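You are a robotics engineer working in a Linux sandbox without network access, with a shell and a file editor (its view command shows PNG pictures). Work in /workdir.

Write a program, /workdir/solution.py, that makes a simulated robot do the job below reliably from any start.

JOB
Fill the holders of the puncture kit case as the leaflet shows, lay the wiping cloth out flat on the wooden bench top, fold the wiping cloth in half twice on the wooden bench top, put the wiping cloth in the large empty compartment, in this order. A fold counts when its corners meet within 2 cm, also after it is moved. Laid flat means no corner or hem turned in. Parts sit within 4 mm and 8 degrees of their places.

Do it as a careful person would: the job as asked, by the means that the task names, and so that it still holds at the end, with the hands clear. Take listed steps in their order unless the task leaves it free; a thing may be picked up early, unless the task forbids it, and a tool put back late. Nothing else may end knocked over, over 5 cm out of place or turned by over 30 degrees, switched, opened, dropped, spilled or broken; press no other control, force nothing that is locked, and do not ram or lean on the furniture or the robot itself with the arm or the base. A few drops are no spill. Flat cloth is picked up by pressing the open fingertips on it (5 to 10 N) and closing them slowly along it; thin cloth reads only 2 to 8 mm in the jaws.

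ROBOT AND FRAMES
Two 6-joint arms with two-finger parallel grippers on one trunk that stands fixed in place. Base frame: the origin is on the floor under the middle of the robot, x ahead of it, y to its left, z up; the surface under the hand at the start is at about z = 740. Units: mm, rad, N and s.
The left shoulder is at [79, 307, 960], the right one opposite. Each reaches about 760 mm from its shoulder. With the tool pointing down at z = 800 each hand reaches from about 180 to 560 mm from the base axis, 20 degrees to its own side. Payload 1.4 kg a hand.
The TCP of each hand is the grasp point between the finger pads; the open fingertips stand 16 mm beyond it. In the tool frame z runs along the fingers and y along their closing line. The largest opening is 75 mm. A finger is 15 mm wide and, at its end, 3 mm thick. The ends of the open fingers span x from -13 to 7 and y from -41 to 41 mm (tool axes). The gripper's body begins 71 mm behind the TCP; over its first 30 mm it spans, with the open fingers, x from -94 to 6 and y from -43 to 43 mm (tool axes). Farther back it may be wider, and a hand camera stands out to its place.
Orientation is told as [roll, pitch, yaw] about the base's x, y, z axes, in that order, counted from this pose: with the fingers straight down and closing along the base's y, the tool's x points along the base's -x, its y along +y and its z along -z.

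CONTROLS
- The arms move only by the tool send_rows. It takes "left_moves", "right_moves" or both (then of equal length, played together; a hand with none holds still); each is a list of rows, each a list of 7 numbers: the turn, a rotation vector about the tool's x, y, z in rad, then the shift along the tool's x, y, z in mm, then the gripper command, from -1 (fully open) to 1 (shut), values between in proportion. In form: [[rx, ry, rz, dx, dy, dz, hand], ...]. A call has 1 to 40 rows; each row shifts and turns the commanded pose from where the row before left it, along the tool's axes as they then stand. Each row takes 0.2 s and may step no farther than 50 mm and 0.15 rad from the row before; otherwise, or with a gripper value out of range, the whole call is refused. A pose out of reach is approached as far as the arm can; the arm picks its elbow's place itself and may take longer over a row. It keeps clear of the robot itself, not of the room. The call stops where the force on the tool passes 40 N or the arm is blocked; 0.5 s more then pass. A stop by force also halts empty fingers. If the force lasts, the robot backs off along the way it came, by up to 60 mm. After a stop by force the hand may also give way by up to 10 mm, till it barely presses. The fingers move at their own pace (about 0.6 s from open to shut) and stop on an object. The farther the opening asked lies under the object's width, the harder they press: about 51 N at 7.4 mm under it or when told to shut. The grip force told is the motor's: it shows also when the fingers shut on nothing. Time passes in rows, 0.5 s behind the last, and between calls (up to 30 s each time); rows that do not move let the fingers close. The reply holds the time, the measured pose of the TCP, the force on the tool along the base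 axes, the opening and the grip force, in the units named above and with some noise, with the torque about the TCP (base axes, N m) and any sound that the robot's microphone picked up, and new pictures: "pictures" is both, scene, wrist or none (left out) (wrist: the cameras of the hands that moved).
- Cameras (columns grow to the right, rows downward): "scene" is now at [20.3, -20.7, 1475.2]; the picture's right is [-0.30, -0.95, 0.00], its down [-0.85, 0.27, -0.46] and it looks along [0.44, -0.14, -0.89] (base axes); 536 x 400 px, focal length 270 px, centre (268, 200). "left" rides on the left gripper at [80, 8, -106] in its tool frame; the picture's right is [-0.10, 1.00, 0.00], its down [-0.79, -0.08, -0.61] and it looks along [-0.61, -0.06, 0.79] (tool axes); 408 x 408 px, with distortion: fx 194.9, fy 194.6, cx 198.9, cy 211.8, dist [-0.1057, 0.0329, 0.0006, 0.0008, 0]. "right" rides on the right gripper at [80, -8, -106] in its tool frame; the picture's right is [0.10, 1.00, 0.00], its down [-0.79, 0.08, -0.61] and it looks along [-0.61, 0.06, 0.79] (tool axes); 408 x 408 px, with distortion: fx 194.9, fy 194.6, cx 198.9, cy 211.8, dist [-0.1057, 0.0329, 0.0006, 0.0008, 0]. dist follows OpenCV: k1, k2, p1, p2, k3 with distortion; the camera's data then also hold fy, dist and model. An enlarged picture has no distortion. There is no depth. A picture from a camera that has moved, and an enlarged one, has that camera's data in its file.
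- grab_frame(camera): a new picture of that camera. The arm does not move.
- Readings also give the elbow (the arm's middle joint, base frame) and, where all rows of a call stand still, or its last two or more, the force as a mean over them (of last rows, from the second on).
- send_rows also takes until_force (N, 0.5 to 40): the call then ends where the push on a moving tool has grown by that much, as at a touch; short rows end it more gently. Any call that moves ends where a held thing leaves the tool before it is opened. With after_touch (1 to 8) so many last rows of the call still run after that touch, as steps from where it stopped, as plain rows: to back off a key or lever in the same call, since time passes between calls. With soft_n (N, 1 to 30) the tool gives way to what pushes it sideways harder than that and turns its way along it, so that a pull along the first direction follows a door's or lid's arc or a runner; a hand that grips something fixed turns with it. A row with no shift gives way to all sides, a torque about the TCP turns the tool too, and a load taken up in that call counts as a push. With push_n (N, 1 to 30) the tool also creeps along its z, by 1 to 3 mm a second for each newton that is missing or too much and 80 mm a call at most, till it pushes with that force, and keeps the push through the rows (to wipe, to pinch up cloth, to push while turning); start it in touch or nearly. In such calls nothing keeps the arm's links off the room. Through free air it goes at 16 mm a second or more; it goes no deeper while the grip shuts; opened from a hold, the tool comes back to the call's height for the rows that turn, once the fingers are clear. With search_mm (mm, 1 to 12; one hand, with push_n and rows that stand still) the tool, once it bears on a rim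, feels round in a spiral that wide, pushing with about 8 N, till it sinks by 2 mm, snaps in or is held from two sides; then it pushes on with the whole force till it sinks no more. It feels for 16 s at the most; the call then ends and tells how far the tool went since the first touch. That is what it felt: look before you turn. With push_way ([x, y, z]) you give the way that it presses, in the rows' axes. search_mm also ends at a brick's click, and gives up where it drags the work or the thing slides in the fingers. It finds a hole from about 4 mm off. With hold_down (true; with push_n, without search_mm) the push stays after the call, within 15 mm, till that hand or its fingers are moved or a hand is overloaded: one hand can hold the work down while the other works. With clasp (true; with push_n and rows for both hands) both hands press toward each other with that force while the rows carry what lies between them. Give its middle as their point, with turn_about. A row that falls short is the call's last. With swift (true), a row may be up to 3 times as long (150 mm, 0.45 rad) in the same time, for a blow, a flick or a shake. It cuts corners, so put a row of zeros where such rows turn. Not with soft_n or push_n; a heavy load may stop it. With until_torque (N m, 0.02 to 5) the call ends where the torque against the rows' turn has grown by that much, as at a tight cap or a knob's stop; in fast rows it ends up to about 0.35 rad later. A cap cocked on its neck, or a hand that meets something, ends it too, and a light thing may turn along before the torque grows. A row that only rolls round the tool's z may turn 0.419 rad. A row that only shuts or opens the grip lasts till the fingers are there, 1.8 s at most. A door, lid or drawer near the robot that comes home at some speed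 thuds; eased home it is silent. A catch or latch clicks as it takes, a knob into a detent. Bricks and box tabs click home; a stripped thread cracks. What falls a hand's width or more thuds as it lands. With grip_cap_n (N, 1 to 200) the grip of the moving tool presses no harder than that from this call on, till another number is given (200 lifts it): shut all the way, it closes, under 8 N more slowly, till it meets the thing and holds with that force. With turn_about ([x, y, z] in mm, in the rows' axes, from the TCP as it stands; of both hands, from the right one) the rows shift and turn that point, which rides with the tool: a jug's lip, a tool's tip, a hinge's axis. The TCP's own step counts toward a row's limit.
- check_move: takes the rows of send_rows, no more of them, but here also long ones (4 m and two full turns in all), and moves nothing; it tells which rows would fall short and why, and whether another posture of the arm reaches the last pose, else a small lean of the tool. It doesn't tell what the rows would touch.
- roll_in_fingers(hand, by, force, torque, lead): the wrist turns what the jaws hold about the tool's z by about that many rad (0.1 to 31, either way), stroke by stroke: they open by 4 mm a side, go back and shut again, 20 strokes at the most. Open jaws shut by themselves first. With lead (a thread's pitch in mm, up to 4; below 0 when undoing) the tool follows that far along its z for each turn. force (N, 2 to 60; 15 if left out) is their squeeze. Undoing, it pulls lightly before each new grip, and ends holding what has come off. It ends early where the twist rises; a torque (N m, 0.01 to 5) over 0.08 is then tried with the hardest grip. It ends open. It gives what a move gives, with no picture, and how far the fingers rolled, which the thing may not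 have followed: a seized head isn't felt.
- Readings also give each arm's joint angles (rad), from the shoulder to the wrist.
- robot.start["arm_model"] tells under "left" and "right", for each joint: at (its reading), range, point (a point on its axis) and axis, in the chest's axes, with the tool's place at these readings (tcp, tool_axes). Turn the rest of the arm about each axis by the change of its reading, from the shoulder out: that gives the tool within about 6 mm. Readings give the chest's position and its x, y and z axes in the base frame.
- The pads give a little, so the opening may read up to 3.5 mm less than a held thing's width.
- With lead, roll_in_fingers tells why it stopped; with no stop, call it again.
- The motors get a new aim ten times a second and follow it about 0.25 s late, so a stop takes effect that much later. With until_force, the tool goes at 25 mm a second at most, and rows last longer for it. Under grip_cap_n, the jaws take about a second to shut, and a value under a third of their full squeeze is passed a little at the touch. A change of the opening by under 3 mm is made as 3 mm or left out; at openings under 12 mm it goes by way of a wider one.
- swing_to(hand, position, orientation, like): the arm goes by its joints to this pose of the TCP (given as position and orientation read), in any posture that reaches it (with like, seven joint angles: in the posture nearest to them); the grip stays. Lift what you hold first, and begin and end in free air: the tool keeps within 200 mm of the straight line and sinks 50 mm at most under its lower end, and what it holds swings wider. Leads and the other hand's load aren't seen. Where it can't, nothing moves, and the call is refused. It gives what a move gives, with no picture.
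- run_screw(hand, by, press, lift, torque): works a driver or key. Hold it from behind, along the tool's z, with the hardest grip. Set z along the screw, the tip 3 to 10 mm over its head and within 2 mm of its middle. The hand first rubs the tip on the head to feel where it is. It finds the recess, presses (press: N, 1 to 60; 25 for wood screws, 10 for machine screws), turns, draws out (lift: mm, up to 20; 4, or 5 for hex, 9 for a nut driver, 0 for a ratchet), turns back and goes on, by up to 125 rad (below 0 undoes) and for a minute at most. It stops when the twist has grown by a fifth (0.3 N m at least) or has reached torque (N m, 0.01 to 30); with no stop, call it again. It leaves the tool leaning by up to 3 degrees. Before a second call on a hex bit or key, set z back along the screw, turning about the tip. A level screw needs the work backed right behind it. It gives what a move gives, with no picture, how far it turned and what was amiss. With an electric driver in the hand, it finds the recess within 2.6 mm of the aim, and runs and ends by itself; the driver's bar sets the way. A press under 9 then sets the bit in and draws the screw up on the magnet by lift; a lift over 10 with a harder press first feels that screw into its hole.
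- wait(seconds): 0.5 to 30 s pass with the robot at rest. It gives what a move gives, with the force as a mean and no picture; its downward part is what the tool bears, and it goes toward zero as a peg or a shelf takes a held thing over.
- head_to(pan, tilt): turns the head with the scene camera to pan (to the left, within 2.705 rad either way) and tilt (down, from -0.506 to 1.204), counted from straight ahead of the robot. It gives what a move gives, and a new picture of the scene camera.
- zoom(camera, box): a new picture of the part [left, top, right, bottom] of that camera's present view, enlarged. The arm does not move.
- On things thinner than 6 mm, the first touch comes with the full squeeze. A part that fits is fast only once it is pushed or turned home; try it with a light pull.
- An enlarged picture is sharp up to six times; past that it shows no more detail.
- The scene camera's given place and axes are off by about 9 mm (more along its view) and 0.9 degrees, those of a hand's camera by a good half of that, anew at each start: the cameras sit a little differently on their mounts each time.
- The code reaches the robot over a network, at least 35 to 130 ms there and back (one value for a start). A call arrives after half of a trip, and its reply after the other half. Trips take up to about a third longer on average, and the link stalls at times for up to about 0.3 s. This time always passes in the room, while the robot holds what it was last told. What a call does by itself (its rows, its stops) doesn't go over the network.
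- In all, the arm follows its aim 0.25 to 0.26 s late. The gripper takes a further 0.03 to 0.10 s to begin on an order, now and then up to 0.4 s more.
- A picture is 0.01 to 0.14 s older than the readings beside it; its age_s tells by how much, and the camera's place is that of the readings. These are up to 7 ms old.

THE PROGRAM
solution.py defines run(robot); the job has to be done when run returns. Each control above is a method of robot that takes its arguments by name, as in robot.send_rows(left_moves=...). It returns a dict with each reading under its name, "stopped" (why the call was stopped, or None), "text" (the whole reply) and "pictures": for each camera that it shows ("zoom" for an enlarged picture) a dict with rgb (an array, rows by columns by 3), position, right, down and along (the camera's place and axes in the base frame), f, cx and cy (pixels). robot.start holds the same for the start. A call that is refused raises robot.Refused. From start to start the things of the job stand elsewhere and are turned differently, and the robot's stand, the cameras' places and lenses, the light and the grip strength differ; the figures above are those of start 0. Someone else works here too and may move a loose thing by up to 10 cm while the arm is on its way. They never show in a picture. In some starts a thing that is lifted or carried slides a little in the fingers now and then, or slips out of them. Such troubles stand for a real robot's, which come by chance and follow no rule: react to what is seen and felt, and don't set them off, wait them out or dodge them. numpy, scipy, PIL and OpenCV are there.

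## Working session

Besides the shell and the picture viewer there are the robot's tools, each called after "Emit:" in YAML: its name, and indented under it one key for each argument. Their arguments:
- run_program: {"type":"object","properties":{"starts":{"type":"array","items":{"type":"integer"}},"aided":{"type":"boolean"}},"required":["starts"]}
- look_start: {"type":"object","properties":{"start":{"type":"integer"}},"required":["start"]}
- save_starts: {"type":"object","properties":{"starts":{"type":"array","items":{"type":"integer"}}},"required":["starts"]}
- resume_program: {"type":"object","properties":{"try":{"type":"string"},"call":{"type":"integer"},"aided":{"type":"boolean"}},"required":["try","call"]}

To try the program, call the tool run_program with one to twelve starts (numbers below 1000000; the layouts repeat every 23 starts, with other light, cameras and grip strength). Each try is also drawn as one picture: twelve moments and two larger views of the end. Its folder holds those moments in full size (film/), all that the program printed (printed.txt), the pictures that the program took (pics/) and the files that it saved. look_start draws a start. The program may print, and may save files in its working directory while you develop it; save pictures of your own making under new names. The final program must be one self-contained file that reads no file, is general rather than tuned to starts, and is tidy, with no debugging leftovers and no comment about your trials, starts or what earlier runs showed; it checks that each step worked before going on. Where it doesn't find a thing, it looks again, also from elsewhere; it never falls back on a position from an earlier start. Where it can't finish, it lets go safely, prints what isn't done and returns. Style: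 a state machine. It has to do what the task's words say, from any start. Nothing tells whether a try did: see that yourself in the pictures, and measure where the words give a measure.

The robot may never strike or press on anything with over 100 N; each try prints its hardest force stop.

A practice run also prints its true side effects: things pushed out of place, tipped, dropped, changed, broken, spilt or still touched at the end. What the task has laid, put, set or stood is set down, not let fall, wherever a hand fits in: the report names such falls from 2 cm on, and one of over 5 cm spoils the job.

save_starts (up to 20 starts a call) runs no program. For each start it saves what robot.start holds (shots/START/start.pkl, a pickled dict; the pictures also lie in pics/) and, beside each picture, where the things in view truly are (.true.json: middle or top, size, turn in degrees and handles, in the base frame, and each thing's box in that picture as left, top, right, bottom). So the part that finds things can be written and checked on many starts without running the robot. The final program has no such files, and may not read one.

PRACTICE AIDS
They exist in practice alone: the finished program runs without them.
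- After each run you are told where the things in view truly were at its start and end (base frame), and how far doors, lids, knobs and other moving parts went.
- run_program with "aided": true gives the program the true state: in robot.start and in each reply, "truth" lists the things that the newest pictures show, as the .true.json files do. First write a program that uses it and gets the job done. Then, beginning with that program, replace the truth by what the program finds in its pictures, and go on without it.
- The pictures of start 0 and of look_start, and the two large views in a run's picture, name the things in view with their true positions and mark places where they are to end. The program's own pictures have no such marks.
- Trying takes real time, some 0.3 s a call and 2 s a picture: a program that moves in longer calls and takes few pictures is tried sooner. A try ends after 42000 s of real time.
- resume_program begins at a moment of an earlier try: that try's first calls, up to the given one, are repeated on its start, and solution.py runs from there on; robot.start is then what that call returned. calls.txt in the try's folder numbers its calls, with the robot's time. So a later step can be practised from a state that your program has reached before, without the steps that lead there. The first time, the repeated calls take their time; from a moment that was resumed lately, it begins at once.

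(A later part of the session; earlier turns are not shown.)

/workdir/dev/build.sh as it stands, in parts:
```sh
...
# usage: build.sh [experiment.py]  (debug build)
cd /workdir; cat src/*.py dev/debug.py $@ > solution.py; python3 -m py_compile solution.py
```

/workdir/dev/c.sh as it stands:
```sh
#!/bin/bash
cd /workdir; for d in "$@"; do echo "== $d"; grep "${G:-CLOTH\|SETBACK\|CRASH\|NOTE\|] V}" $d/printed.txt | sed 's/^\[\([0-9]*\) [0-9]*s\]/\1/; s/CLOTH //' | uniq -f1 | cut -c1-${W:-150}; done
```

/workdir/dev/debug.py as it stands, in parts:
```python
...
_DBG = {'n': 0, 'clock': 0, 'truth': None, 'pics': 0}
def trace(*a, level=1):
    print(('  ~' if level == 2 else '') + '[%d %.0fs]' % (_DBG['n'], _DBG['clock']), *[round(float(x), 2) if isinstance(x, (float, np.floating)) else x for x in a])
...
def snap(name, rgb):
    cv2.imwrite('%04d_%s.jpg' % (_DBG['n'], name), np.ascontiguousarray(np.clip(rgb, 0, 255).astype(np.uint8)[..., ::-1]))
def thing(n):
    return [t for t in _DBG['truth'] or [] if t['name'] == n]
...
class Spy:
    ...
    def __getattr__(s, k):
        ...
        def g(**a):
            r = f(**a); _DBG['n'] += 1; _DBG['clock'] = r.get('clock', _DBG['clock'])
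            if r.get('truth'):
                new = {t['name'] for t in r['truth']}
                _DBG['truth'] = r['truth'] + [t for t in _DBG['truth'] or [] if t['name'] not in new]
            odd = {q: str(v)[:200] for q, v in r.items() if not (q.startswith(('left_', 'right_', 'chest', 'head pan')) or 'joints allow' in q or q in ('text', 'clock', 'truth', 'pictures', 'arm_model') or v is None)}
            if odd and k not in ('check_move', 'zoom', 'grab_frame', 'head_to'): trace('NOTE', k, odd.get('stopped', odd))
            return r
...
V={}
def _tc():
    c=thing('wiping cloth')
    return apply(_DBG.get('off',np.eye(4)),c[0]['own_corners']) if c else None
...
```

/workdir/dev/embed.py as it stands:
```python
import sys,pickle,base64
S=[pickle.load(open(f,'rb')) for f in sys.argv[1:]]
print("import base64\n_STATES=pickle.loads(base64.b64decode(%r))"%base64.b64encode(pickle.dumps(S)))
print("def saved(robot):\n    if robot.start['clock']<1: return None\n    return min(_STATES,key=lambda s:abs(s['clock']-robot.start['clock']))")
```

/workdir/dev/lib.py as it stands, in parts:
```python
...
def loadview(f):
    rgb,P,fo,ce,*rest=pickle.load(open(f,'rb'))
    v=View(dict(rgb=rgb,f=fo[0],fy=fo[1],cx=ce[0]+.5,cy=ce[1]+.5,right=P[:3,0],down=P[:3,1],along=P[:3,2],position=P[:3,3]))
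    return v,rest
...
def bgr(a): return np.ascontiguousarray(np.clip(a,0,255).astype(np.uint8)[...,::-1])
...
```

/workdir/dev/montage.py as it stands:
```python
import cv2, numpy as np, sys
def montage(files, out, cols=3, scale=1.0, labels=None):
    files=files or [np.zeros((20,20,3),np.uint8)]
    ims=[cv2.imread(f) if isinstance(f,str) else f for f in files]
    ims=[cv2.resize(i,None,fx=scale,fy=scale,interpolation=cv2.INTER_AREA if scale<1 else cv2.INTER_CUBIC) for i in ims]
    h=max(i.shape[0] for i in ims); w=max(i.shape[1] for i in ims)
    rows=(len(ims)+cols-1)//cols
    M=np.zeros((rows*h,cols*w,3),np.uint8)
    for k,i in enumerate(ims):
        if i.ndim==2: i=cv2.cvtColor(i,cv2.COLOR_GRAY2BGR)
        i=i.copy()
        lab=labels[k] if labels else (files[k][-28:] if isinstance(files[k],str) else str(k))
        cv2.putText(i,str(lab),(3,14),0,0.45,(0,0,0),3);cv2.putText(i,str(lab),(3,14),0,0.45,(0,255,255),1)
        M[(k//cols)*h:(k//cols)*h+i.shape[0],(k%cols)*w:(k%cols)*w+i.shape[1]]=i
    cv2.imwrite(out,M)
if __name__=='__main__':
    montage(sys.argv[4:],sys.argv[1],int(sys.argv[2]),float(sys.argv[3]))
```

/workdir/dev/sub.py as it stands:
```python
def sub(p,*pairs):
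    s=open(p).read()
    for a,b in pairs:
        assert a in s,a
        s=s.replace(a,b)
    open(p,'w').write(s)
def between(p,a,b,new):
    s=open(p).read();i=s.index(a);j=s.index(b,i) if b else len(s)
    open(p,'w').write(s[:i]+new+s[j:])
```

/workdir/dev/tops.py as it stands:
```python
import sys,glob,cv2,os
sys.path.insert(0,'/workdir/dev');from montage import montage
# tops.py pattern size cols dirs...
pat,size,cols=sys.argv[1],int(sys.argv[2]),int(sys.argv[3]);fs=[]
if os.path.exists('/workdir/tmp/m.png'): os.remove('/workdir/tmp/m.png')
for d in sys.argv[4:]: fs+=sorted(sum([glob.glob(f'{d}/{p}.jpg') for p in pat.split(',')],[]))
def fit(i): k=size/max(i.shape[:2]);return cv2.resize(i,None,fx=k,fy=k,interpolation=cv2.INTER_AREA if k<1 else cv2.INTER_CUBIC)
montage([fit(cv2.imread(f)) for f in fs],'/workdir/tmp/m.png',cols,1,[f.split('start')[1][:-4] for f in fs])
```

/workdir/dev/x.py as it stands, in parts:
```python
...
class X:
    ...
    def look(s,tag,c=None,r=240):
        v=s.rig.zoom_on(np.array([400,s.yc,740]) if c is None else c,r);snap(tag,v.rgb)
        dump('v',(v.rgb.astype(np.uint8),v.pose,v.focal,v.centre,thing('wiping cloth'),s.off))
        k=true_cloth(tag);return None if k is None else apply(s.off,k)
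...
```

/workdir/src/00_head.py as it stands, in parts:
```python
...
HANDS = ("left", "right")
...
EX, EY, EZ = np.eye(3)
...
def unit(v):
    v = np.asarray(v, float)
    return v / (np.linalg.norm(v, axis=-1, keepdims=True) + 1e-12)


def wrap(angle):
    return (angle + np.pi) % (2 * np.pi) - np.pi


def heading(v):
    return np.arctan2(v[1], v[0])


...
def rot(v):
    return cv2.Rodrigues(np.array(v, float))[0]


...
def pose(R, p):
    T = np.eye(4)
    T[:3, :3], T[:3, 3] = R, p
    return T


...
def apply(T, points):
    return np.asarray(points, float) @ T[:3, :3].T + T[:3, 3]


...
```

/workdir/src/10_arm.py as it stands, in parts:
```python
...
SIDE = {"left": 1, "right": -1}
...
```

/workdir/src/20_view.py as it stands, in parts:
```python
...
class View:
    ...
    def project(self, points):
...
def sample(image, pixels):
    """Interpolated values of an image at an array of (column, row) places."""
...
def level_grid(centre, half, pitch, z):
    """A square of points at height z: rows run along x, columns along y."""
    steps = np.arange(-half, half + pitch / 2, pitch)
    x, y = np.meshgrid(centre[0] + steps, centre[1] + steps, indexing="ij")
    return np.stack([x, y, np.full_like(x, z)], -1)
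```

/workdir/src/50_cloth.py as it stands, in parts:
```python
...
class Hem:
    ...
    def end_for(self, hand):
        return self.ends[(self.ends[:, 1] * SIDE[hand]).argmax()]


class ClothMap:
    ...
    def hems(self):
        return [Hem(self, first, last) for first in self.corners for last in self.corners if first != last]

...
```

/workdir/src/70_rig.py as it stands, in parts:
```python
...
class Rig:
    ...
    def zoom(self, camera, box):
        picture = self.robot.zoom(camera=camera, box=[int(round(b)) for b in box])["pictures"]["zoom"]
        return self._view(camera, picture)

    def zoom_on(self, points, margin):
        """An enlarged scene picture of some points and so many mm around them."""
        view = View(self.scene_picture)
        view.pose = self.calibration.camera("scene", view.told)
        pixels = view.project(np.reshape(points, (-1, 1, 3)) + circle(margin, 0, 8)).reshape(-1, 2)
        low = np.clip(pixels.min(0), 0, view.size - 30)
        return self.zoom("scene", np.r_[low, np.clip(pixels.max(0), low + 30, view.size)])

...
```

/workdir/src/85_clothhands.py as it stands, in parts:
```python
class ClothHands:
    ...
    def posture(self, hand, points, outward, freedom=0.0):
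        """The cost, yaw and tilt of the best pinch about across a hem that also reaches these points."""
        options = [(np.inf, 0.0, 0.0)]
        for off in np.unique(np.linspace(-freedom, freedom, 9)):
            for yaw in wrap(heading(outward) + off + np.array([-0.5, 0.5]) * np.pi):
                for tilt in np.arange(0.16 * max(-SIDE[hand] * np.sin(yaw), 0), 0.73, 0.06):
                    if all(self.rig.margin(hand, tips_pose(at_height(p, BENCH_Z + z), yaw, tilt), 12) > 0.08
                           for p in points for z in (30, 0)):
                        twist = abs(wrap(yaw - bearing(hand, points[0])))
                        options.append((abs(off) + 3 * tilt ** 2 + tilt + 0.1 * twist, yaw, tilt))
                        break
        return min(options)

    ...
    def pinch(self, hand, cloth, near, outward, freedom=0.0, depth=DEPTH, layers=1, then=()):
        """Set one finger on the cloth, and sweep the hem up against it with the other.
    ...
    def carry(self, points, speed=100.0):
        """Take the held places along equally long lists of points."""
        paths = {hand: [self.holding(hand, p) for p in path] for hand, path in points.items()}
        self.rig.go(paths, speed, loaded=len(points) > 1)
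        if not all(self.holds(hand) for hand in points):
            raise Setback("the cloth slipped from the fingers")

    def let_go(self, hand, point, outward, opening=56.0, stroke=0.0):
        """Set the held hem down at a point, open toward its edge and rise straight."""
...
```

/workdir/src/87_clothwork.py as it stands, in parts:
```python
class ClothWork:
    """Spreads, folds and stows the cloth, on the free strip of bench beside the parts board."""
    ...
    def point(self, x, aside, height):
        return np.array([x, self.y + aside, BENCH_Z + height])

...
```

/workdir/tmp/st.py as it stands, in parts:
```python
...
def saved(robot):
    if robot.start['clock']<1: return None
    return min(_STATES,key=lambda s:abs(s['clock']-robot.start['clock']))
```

```bash
cd /workdir; dev/c.sh runs/025*
```

```text
== runs/025_start0
3 V {'tries': 4, 'z0': 18, 'z1': 15}
52 25 u 14.9 0.31 top 61 
65 45 u 11.8 0.60 top 39 
90 73 u 0.8 0.97 top 14 506 -130 3|510 -400 1|242 -412 10|234 -149 1
119 37 u 11.3 0.49 top 19 438 -136 3|448 -407 1|453 -409 9|433 -146 19
137 25 u 14.7 0.34 top 29 437 -139 3|473 -323 1|429 -155 23|436 -150 21
150 22 u 15.6 0.32 top 42 526 -522 30|570 -680 8|519 -540 42|532 -538 42
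== runs/025_start1
3 V {'tries': 4, 'z0': 5, 'z1': 6, 'stroke': 45}
60 25 u 14.7 0.32 top 67 
73 47 u 10.7 0.62 top 37 
98 67 u 2.6 0.89 top 19 512 15 3|460 -220 1|236 -245 2|250 28 1
123 67 u 2.6 0.89 top 17 508 0 3|454 -248 1|235 -249 2|245 20 1
== runs/025_start11
3 V {'tries': 4, 'z0': 18, 'z1': 15}
52 23 u 15.4 0.28 top 55 
66 42 u 11.0 0.54 top 44 
84 SETBACK the right hand cannot take the cloth there
92 71 u 1.3 0.96 top 18 495 71 2|487 -188 1|241 -205 1|228 63 2
109 SETBACK the right hand cannot take the cloth there
117 72 u 2.4 0.97 top 22 488 79 2|471 -180 1|238 -193 1|226 71 4
125 NOTE send_rows {'right hand out of reach, approached as far as the arm can': 'row 3 (row 3: joint 6 at its end (1 is at the shoulder); short by 7.
125 SETBACK a move was stopped: right hand out of reach, approached as far as the arm can: row 3 (row 3: joint 6 at its end (1 is at the shoulder); sh
== runs/025_start13
3 V {'tries': 4, 'z0': 5, 'z1': 6, 'stroke': 45}
52 26 u 14.6 0.32 top 54 
65 62 u 5.1 0.82 top 32 
90 73 u 1.6 0.97 top 15 502 19 2|512 -247 1|256 -270 3|235 0 3
116 73 u 1.4 0.97 top 15 495 21 2|510 -248 1|252 -267 2|232 1 5
== runs/025_start14
3 V {'tries': 4, 'z0': 5, 'z1': 6, 'stroke': 45}
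52 21 u 16.0 0.27 top 52 
65 46 u 8.6 0.60 top 38 
95 73 u 2.0 0.97 top 17 504 51 2|511 -215 1|251 -237 1|239 24 17
121 74 u 2.0 0.98 top 17 591 37 9|576 -227 1|326 -240 1|326 30 17
== runs/025_start3
3 V {'tries': 4, 'z0': 18, 'z1': 15}
52 23 u 15.3 0.31 top 52 
65 45 u 8.9 0.59 top 44 
78 SETBACK the right hand cannot take the cloth there
89 17 u 17.0 0.24 top 45 
109 33 u 12.5 0.44 top 34 
== runs/025_start4
3 V {'tries': 4, 'z0': 5, 'z1': 6, 'stroke': 45}
52 24 u 14.9 0.32 top 49 
56 NOTE send_rows stopped in row 5 (left hand): the force on the tool passed its limit at 45 N (the readings are from after the stop); the commanded p
57 NOTE send_rows {'stops so far': '1, the hardest at 45 N'}
65 NOTE send_rows stopped in row 2 (left hand): the held thing left the tool; the commanded pose is now the measured one
65 SETBACK a move was stopped: stopped in row 2 (left hand): the held thing left the tool; the commanded pose is now the measured one
66 NOTE send_rows {'stops so far': '1, the hardest at 45 N'}
69 63 u 5.2 0.82 top 30 
70 NOTE send_rows {'stops so far': '1, the hardest at 45 N'}
80 NOTE send_rows {'right hand out of reach, approached as far as the arm can': 'row 11 (row 11: joint 6 at its end (1 is at the shoulder); short by 1
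80 SETBACK a move was stopped: right hand out of reach, approached as far as the arm can: row 11 (row 11: joint 6 at its end (1 is at the shoulder); s
81 NOTE send_rows {'stops so far': '1, the hardest at 45 N'}
91 33 u 12.4 0.44 top 52 
92 NOTE send_rows {'stops so far': '1, the hardest at 45 N'}
105 27 u 14.2 0.35 top 41 
106 NOTE send_rows {'stops so far': '1, the hardest at 45 N'}
== runs/025_start7
3 V {'tries': 4, 'z0': 18, 'z1': 15}
52 24 u 14.9 0.33 top 42 
75 46 u 8.7 0.62 top 34 
100 65 u 3.2 0.86 top 18 
126 64 u 3.3 0.86 top 22 
```

```bash
cd /workdir && python3 - <<'E'
exec(open('dev/lib.py').read())
fs=[]
for s,ks in ((0,(65,90,119,137)),(1,(73,98,123)),(7,(75,100,126)),(11,(66,92)),(13,(90,116)),(14,(65,95,121)),(3,(65,)),(4,(69,))):
    fs+=[f'runs/025_start{s}/{k:04d}_top.jpg' for k in ks]
montage(fs,'tmp/m.png',7,0.58,[f[14:-8] for f in fs])
E
G='HELD\|corner\|pinch' dev/c.sh runs/025_start{0,7} | cut -c1-100
```

```text
== runs/025_start0
56 pinch right -0.06 0.48 2.2 [ -7.55 -11.99  -7.17] [-2.  -2.9  7.3]
69 pinch left -1.31 0.39 2.9 [-12.35   3.37  -4.4 ] [-3.2  1.8  8.5]
74 pinch right -1.31 0.0 1.8 [-11.37  -4.65  -1.13] [-0.5 -1.9  8.7]
78 HELD [('left', 1.8, [2, -1, 0]), ('right', 1.8, [10, -25, 0])]
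97 pinch left -1.53 0.52 2.5 [-10.33   3.32  -2.13] [-1.6  1.1  9.6]
102 pinch right -1.53 0.0 4.0 [-6.88 -2.19  1.29] [-4.9 -1.9 15.8]
105 corner left [10.82  1.29  0.  ] [2 0 1]
106 corner right [16.62  0.76  0.  ] [-1 -2 -1]
108 HELD [('left', 2.5, [1, 9, 0]), ('right', 2.9, [0, -15, 20])]
124 pinch right 0.04 0.01 8.6 [-2.06 -5.63 -1.8 ] [ 0.4 -1.7 12.3]
128 corner right [ 5.26 -6.06  0.  ] [-4  4  1]
130 HELD [('right', 8.3, [57, -15, 11])]
141 pinch right -0.4 0.36 2.5 [-7.15 -7.41 -0.7 ] [-2.2 -1.9  7.5]
== runs/025_start7
56 pinch left -0.74 0.11 0.0 [-10.43  -4.89  -4.92] [-2.9 -1.   7.3]
61 pinch left -0.74 0.11 0.0 [-10.76  -6.15  -4.69] [-4.3 -0.4  5.2]
66 pinch left -0.74 0.11 1.9 [-12.82  -6.42  -4.71] [-2.2 -0.6  5. ]
79 pinch left -1.51 0.16 3.5 [-11.4    1.71  -1.98] [-2.   1.6  6.6]
84 pinch right -1.51 0.0 1.9 [-11.58  -2.65  -0.5 ] [-2.7 -0.8  8.8]
88 HELD [('left', 3.4, [5, -8, -3]), ('right', 1.9, [-3, -5, 8])]
105 pinch left -1.53 0.16 4.2 [-9.58  1.9   0.3 ] [-2.6  0.4 14.6]
110 pinch right -1.53 0.0 2.8 [-7.07 -1.3   0.31] [-2.  -0.4 12.3]
114 HELD [('left', 3.8, [4, -12, 0]), ('right', 2.8, [-4, -5, 12])]
130 pinch left -1.48 0.16 3.4 [-9.08  2.29  0.49] [-3.2  1.3  7.6]
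135 pinch right -1.48 0.0 3.0 [-9.86 -2.48  0.55] [-1.8  1.4  9. ]
139 HELD [('left', 3.4, [-1, -16, 1]), ('right', 2.9, [-5, -8, 12])]
```

View /workdir/tmp/m.png

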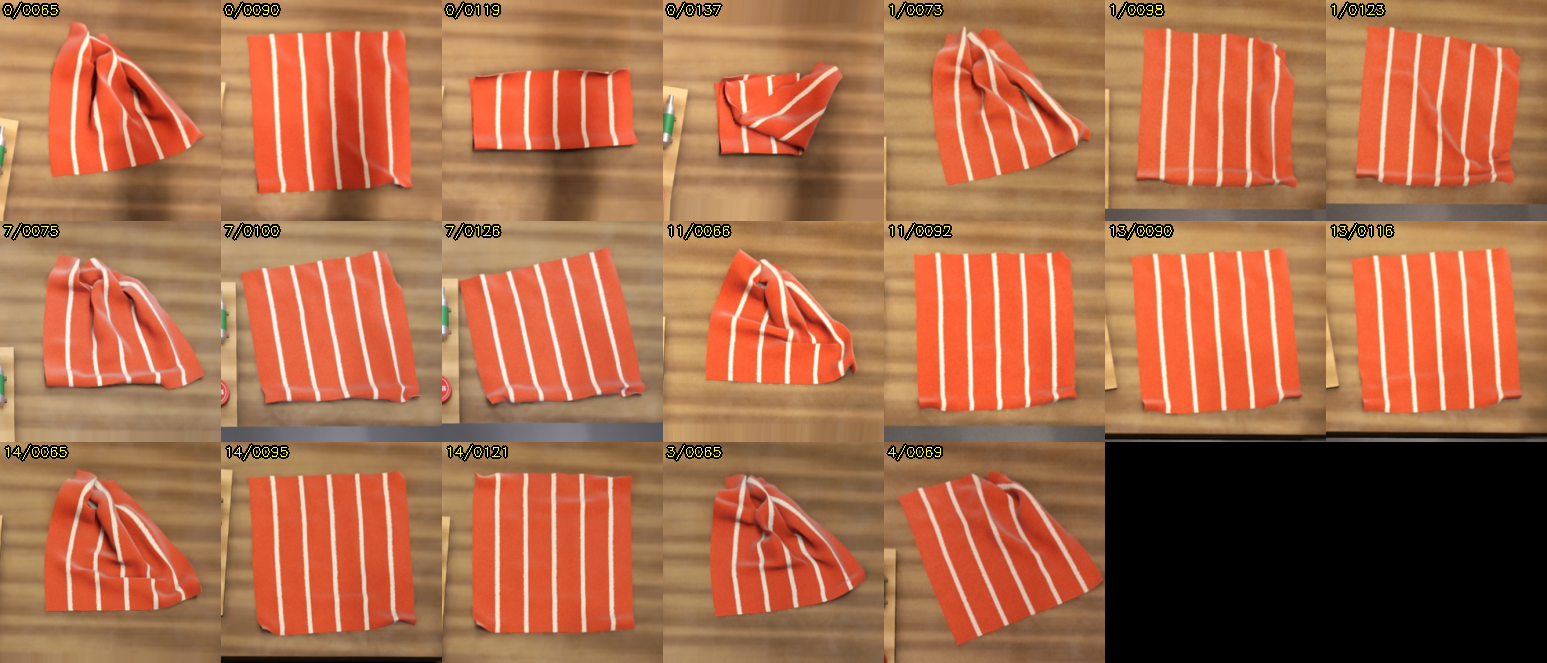

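```bash
cd /workdir && python3 - <<'E'
exec(open('dev/sub.py').read())
sub('src/85_clothhands.py',('''                for tilt in np.arange(0.16 * max(-SIDE[hand] * np.sin(yaw), 0), 0.73, 0.06):''','''                inward = -SIDE[hand] * np.sin(yaw)
                for tilt in np.arange(0.16 * max(inward, 0), 0.73, 0.06):'''),
('+ 0.1 * twist, yaw','+ 0.1 * twist + max(-inward, 0), yaw'))
sub('dev/debug.py',("or 'joints allow' in q","or 'joints allow' in q or 'so far' in q"))
E
cat > dev/e7.py <<'E'
def K(rig,tag):
    rig.robot.grab_frame(camera='scene');trace('K',tag,'|'.join('%d %d %d'%tuple(p) for p in _tc()-[0,0,740]))
def main(robot):
    x=X(robot,saved(robot));rig=x.rig;_DBG['off']=x.off;rig.look('scene');t=thing('puncture parts board')[0]
    w=ClothWork(rig,x.off@pose(rot(EZ*np.radians(t['yaw']+90)),t['centre']));H=w.hands
    cloth=w.look();hem=min([h for h in cloth.hems() if h.outward[0]<-.65],key=lambda h:h.flaws)
    for h in HANDS: H.pinch(h,cloth,hem.end_for(h),hem.outward,0.3);H.yaw[h]-=wrap(heading(-hem.outward));snap('hand',rig.zoom(h,[120,140,280,300]).rgb)
    def go(*st): H.carry({h:[w.point(xx,SIDE[h]*hf,z) for xx,z,hf in st] for h in HANDS},110)
    go((380,110,115),(380,270,122),(570,300,124));x.robot.wait(seconds=1)
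    for xx,z in ((570,295),(560,258),(505,235),(415,180),(355,130),(262,28)):
        go((xx,z,124));K(rig,(xx,z));snap('hang',rig.zoom_on(w.point(500,0,60),190).rgb)
    for h in HANDS:
        snap('hand',rig.zoom(h,[120,140,280,300]).rgb);V['pics']=1;H.let_go(h,w.point(258,SIDE[h]*124,5),-EX)
    w.look()
E
ls runs/025_start7/*s0*; python3 dev/embed.py runs/025_start7/*_s0.pkl > tmp/st.py; dev/build.sh dev/x.py tmp/st.py dev/e7.py
```

```text
runs/025_start7/0048_s0.pkl
runs/025_start7/0071_s0.pkl
runs/025_start7/0095_s0.pkl
runs/025_start7/0121_s0.pkl
```

Emit:
resume_program:
  try: "025_start7"
  call: 71
  aided: true

```text
start 7: the program ran to its end; ended at 156 s after 56 calls; force stops 0; side effects: none; picture: runs/026_start7/film.png
truly, at the start (base frame, mm): puncture kit case middle [450.0, -86.0, 751.0], turned -94.0 degrees; tyre lever middle [369.0, 239.0, 755.0], turned -90.0 degrees; tyre lever middle [370.0, 149.0, 755.0], turned -90.0 degrees; gas cartridge middle [370.0, 193.0, 760.0], turned -90.0 degrees; gas cartridge middle [370.0, 103.0, 760.0], turned -90.0 degrees; patch tin middle [240.0, 110.0, 760.0], turned -90.0 degrees; spoke key middle [240.0, 180.0, 757.0], turned -90.0 degrees; glue bottle middle [265.0, 233.0, 775.0], turned 167.0 degrees; wiping cloth middle [622.0, 235.0, 752.0], its own corners [[654.0, 244.0, 743.0], [671.0, 186.0, 741.0], [503.0, 199.0, 743.0], [598.0, 364.0, 742.0]], 33% lying open; wooden bench top top [590.0, -250.0, 740.0], turned -90.0 degrees; large empty compartment top [546.0, -92.0, 744.0], turned -94.0 degrees; puncture parts board middle [310.0, 171.0, 746.0], turned -90.0 degrees
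truly, at the end (base frame, mm): puncture kit case middle [399.0, -482.0, 751.0], turned -93.0 degrees; tyre lever middle [369.0, 239.0, 755.0], turned -90.0 degrees; tyre lever middle [370.0, 149.0, 755.0], turned -90.0 degrees; gas cartridge middle [370.0, 193.0, 760.0], turned -90.0 degrees; gas cartridge middle [370.0, 103.0, 760.0], turned -90.0 degrees; patch tin middle [240.0, 110.0, 760.0], turned -90.0 degrees; spoke key middle [240.0, 180.0, 757.0], turned -90.0 degrees; glue bottle middle [265.0, 233.0, 775.0], turned 167.0 degrees; wiping cloth middle [346.0, -81.0, 743.0], its own corners [[449.0, 80.0, 742.0], [500.0, -178.0, 741.0], [241.0, -242.0, 745.0], [267.0, 10.0, 741.0]], 88% lying open; wooden bench top top [590.0, -250.0, 740.0], turned -90.0 degrees; large empty compartment top [494.0, -488.0, 744.0], turned -93.0 degrees; puncture parts board middle [310.0, 171.0, 746.0], turned -90.0 degrees
```

```bash
cd /workdir && G='CLOTH\|] K\|CRASH\|pinch' dev/c.sh runs/026*; python3 dev/tops.py '*hang,*hand,*top' 280 5 runs/026*
```

```text
== runs/026_start7
80 46 u 8.7 0.62 top 34 
84 pinch left -1.51 0.16 2.9 [-13.01   0.7   -1.54] [-2.6  2.1  8.6]
90 pinch right 1.64 0.16 2.4 [-13.83  -2.73  -0.48] [-2.9 -0.6  9.7]
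96 K (570, 295) 590 62 105|565 -155 63|569 -228 296|577 12 294
99 K (560, 258) 555 63 68|558 -154 25|561 -232 264|569 15 259
102 K (505, 235) 491 72 41|530 -147 1|506 -233 235|515 16 229
105 K (415, 180) 456 77 1|524 -158 1|416 -234 181|426 19 169
108 K (355, 130) 449 83 4|520 -163 1|357 -235 132|363 18 110
111 K (262, 28) 450 83 2|503 -174 1|266 -233 31|275 21 12
127 65 u 3.4 0.88 top 18 
```

View /workdir/tmp/m.png

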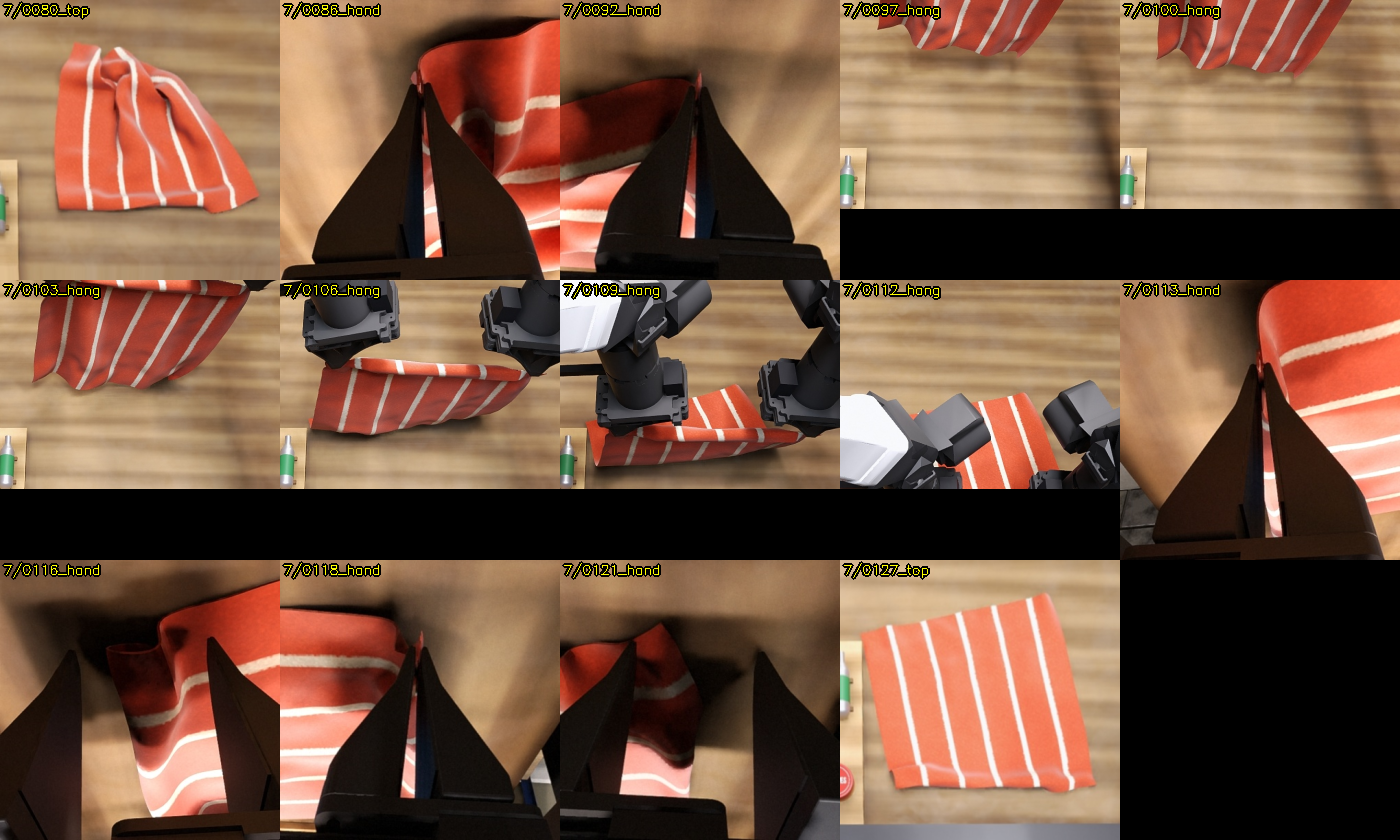

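```bash
cd /workdir && cat > dev/corners.py <<'E'
exec(open('/workdir/dev/lib.py').read())
ims=[];L=[]
for f in sys.argv[2:]:
    v,(t,off)=loadview(f);k=apply(off,t[0]['own_corners'])
    for i in map(int,sys.argv[1]):
        g=level_grid(k[i]+unit(k.mean(0)-k[i])*22,44,0.5,742);ims.append(bgr(sample(v.rgb,v.project(g)))[::-1,::-1].copy());L.append(f.split('start')[1][:-6]+' z%d'%(k[i,2]-740))
montage(ims,'/workdir/tmp/m.png',8,1,L)
E
python3 dev/corners.py 32 runs/024_start13/0093_v.pkl runs/024_start2/0147_v.pkl runs/025_start0/0090_v.pkl runs/025_start11/0092_v.pkl runs/025_start13/0065_v.pkl runs/025_start13/0090_v.pkl runs/025_start13/0116_v.pkl runs/019_start7/0092_v.pkl runs/025_start14/{0065,0095,0121}_v.pkl  runs/025_start1/0098_v.pkl; G='HELD\|pinch' dev/c.sh runs/025_start1[34] | cut -c1-80
```

```text
== runs/025_start13
56 pinch left -0.25 0.46 2.3 [-8.49 -6.93 -8.05] [-0.2 -0.5  7.7]
69 pinch left -1.39 0.16 2.7 [-11.81   0.99  -2.83] [-2.4 -0.5  7.8]
74 pinch right -1.39 0.0 2.7 [-12.11  -4.33  -3.52] [-2.7 -1.1  8.3]
78 HELD [('left', 2.7, [2, 5, -1]), ('right', 2.7, [-5, -10, 1])]
95 pinch left -1.48 0.16 2.3 [-9.61  2.71 -1.29] [-2.2  1.1 10.2]
100 pinch right -1.48 0.0 2.7 [-11.68  -3.5   -1.51] [-1.1 -0.8  9.1]
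104 HELD [('left', 2.3, [-1, 2, 4]), ('right', 2.7, [-5, -9, 1])]
120 pinch left -1.49 0.16 3.0 [-10.39   1.44  -0.93] [-2.4  0.2  8.6]
125 pinch right -1.49 0.0 2.7 [-10.05  -3.1   -1.47] [-1.3 -2.3 10.6]
129 HELD [('left', 2.7, [0, 6, 2]), ('right', 2.7, [-5, -13, 0])]
== runs/025_start14
56 pinch left -0.4 0.42 5.9 [-8.56 -5.78 -0.85] [ 3.5 -1.5  8.8]
69 pinch left -1.45 0.16 0.0 [-13.01   1.37  -3.14] [-2.1  0.1  6.3]
74 pinch left -1.45 0.16 1.9 [-10.1    6.3   -3.14] [-4.3  1.8  7.3]
79 pinch right -1.45 0.0 2.2 [-11.95  -3.8   -1.06] [1.1 0.8 7.8]
83 HELD [('left', 1.9, [0, 1, 5]), ('right', 2.2, [0, -11, 1])]
99 pinch left -1.53 0.16 2.4 [ 7.4  -0.83 -0.91] [ 4.7 -1.   6.4]
105 pinch right -1.53 0.0 2.5 [ 3.41  0.91 -1.49] [2.  0.8 9.2]
109 HELD [('left', 2.4, [-1, 9, 9]), ('right', 2.4, [1, -8, 2])]
126 pinch left -1.3 0.63 2.4 [ 6.92 -2.29 -1.37] [ 3.7 -1.5  7.3]
131 pinch right -1.6 0.0 1.9 [ 3.33 -3.69 -1.91] [ 4.6 -0.3  7.5]
135 HELD [('left', 2.3, [-2, 12, -3]), ('right', 1.9, [0, -4, 11])]
```

View /workdir/tmp/m.png

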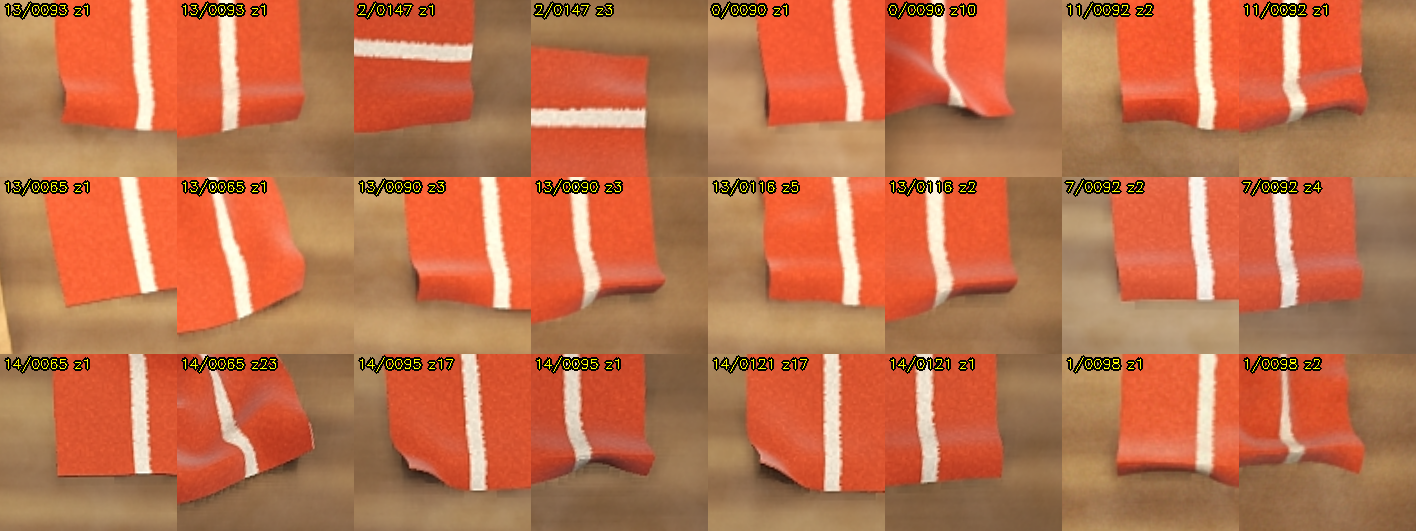

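```bash
cd /workdir && ls && wc -l src/*.py dev/*.py && cat dev/build.sh
```

```text
__pycache__
dev
pics
runs
shots
solution.py
src
start0
tmp
    81 src/00_head.py
    88 src/10_arm.py
   151 src/20_view.py
   134 src/30_case.py
    56 src/35_board.py
   149 src/50_cloth.py
   125 src/60_calib.py
   208 src/70_rig.py
   105 src/80_job.py
    88 src/85_clothhands.py
   156 src/87_clothwork.py
    37 dev/armfit.py
    29 dev/armfit2.py
    38 dev/armfit3.py
    32 dev/ba.py
    87 dev/base0.py
    87 dev/casefit.py
     7 dev/corners.py
    52 dev/debug.py
    26 dev/e1.py
    44 dev/e2.py
    28 dev/e3.py
    13 dev/e4.py
    28 dev/e5.py
    28 dev/e6.py
    14 dev/e7.py
     4 dev/embed.py
    44 dev/fing.py
    23 dev/k0.py
    24 dev/lib.py
    17 dev/montage.py
     9 dev/sub.py
    13 dev/t.py
     8 dev/tops.py
    50 dev/x.py
     7 dev/y.py
  2090 total
#!/bin/bash
# usage: build.sh [experiment.py]  (debug build)
cd /workdir; cat src/*.py dev/debug.py $@ > solution.py; python3 -m py_compile solution.py
```

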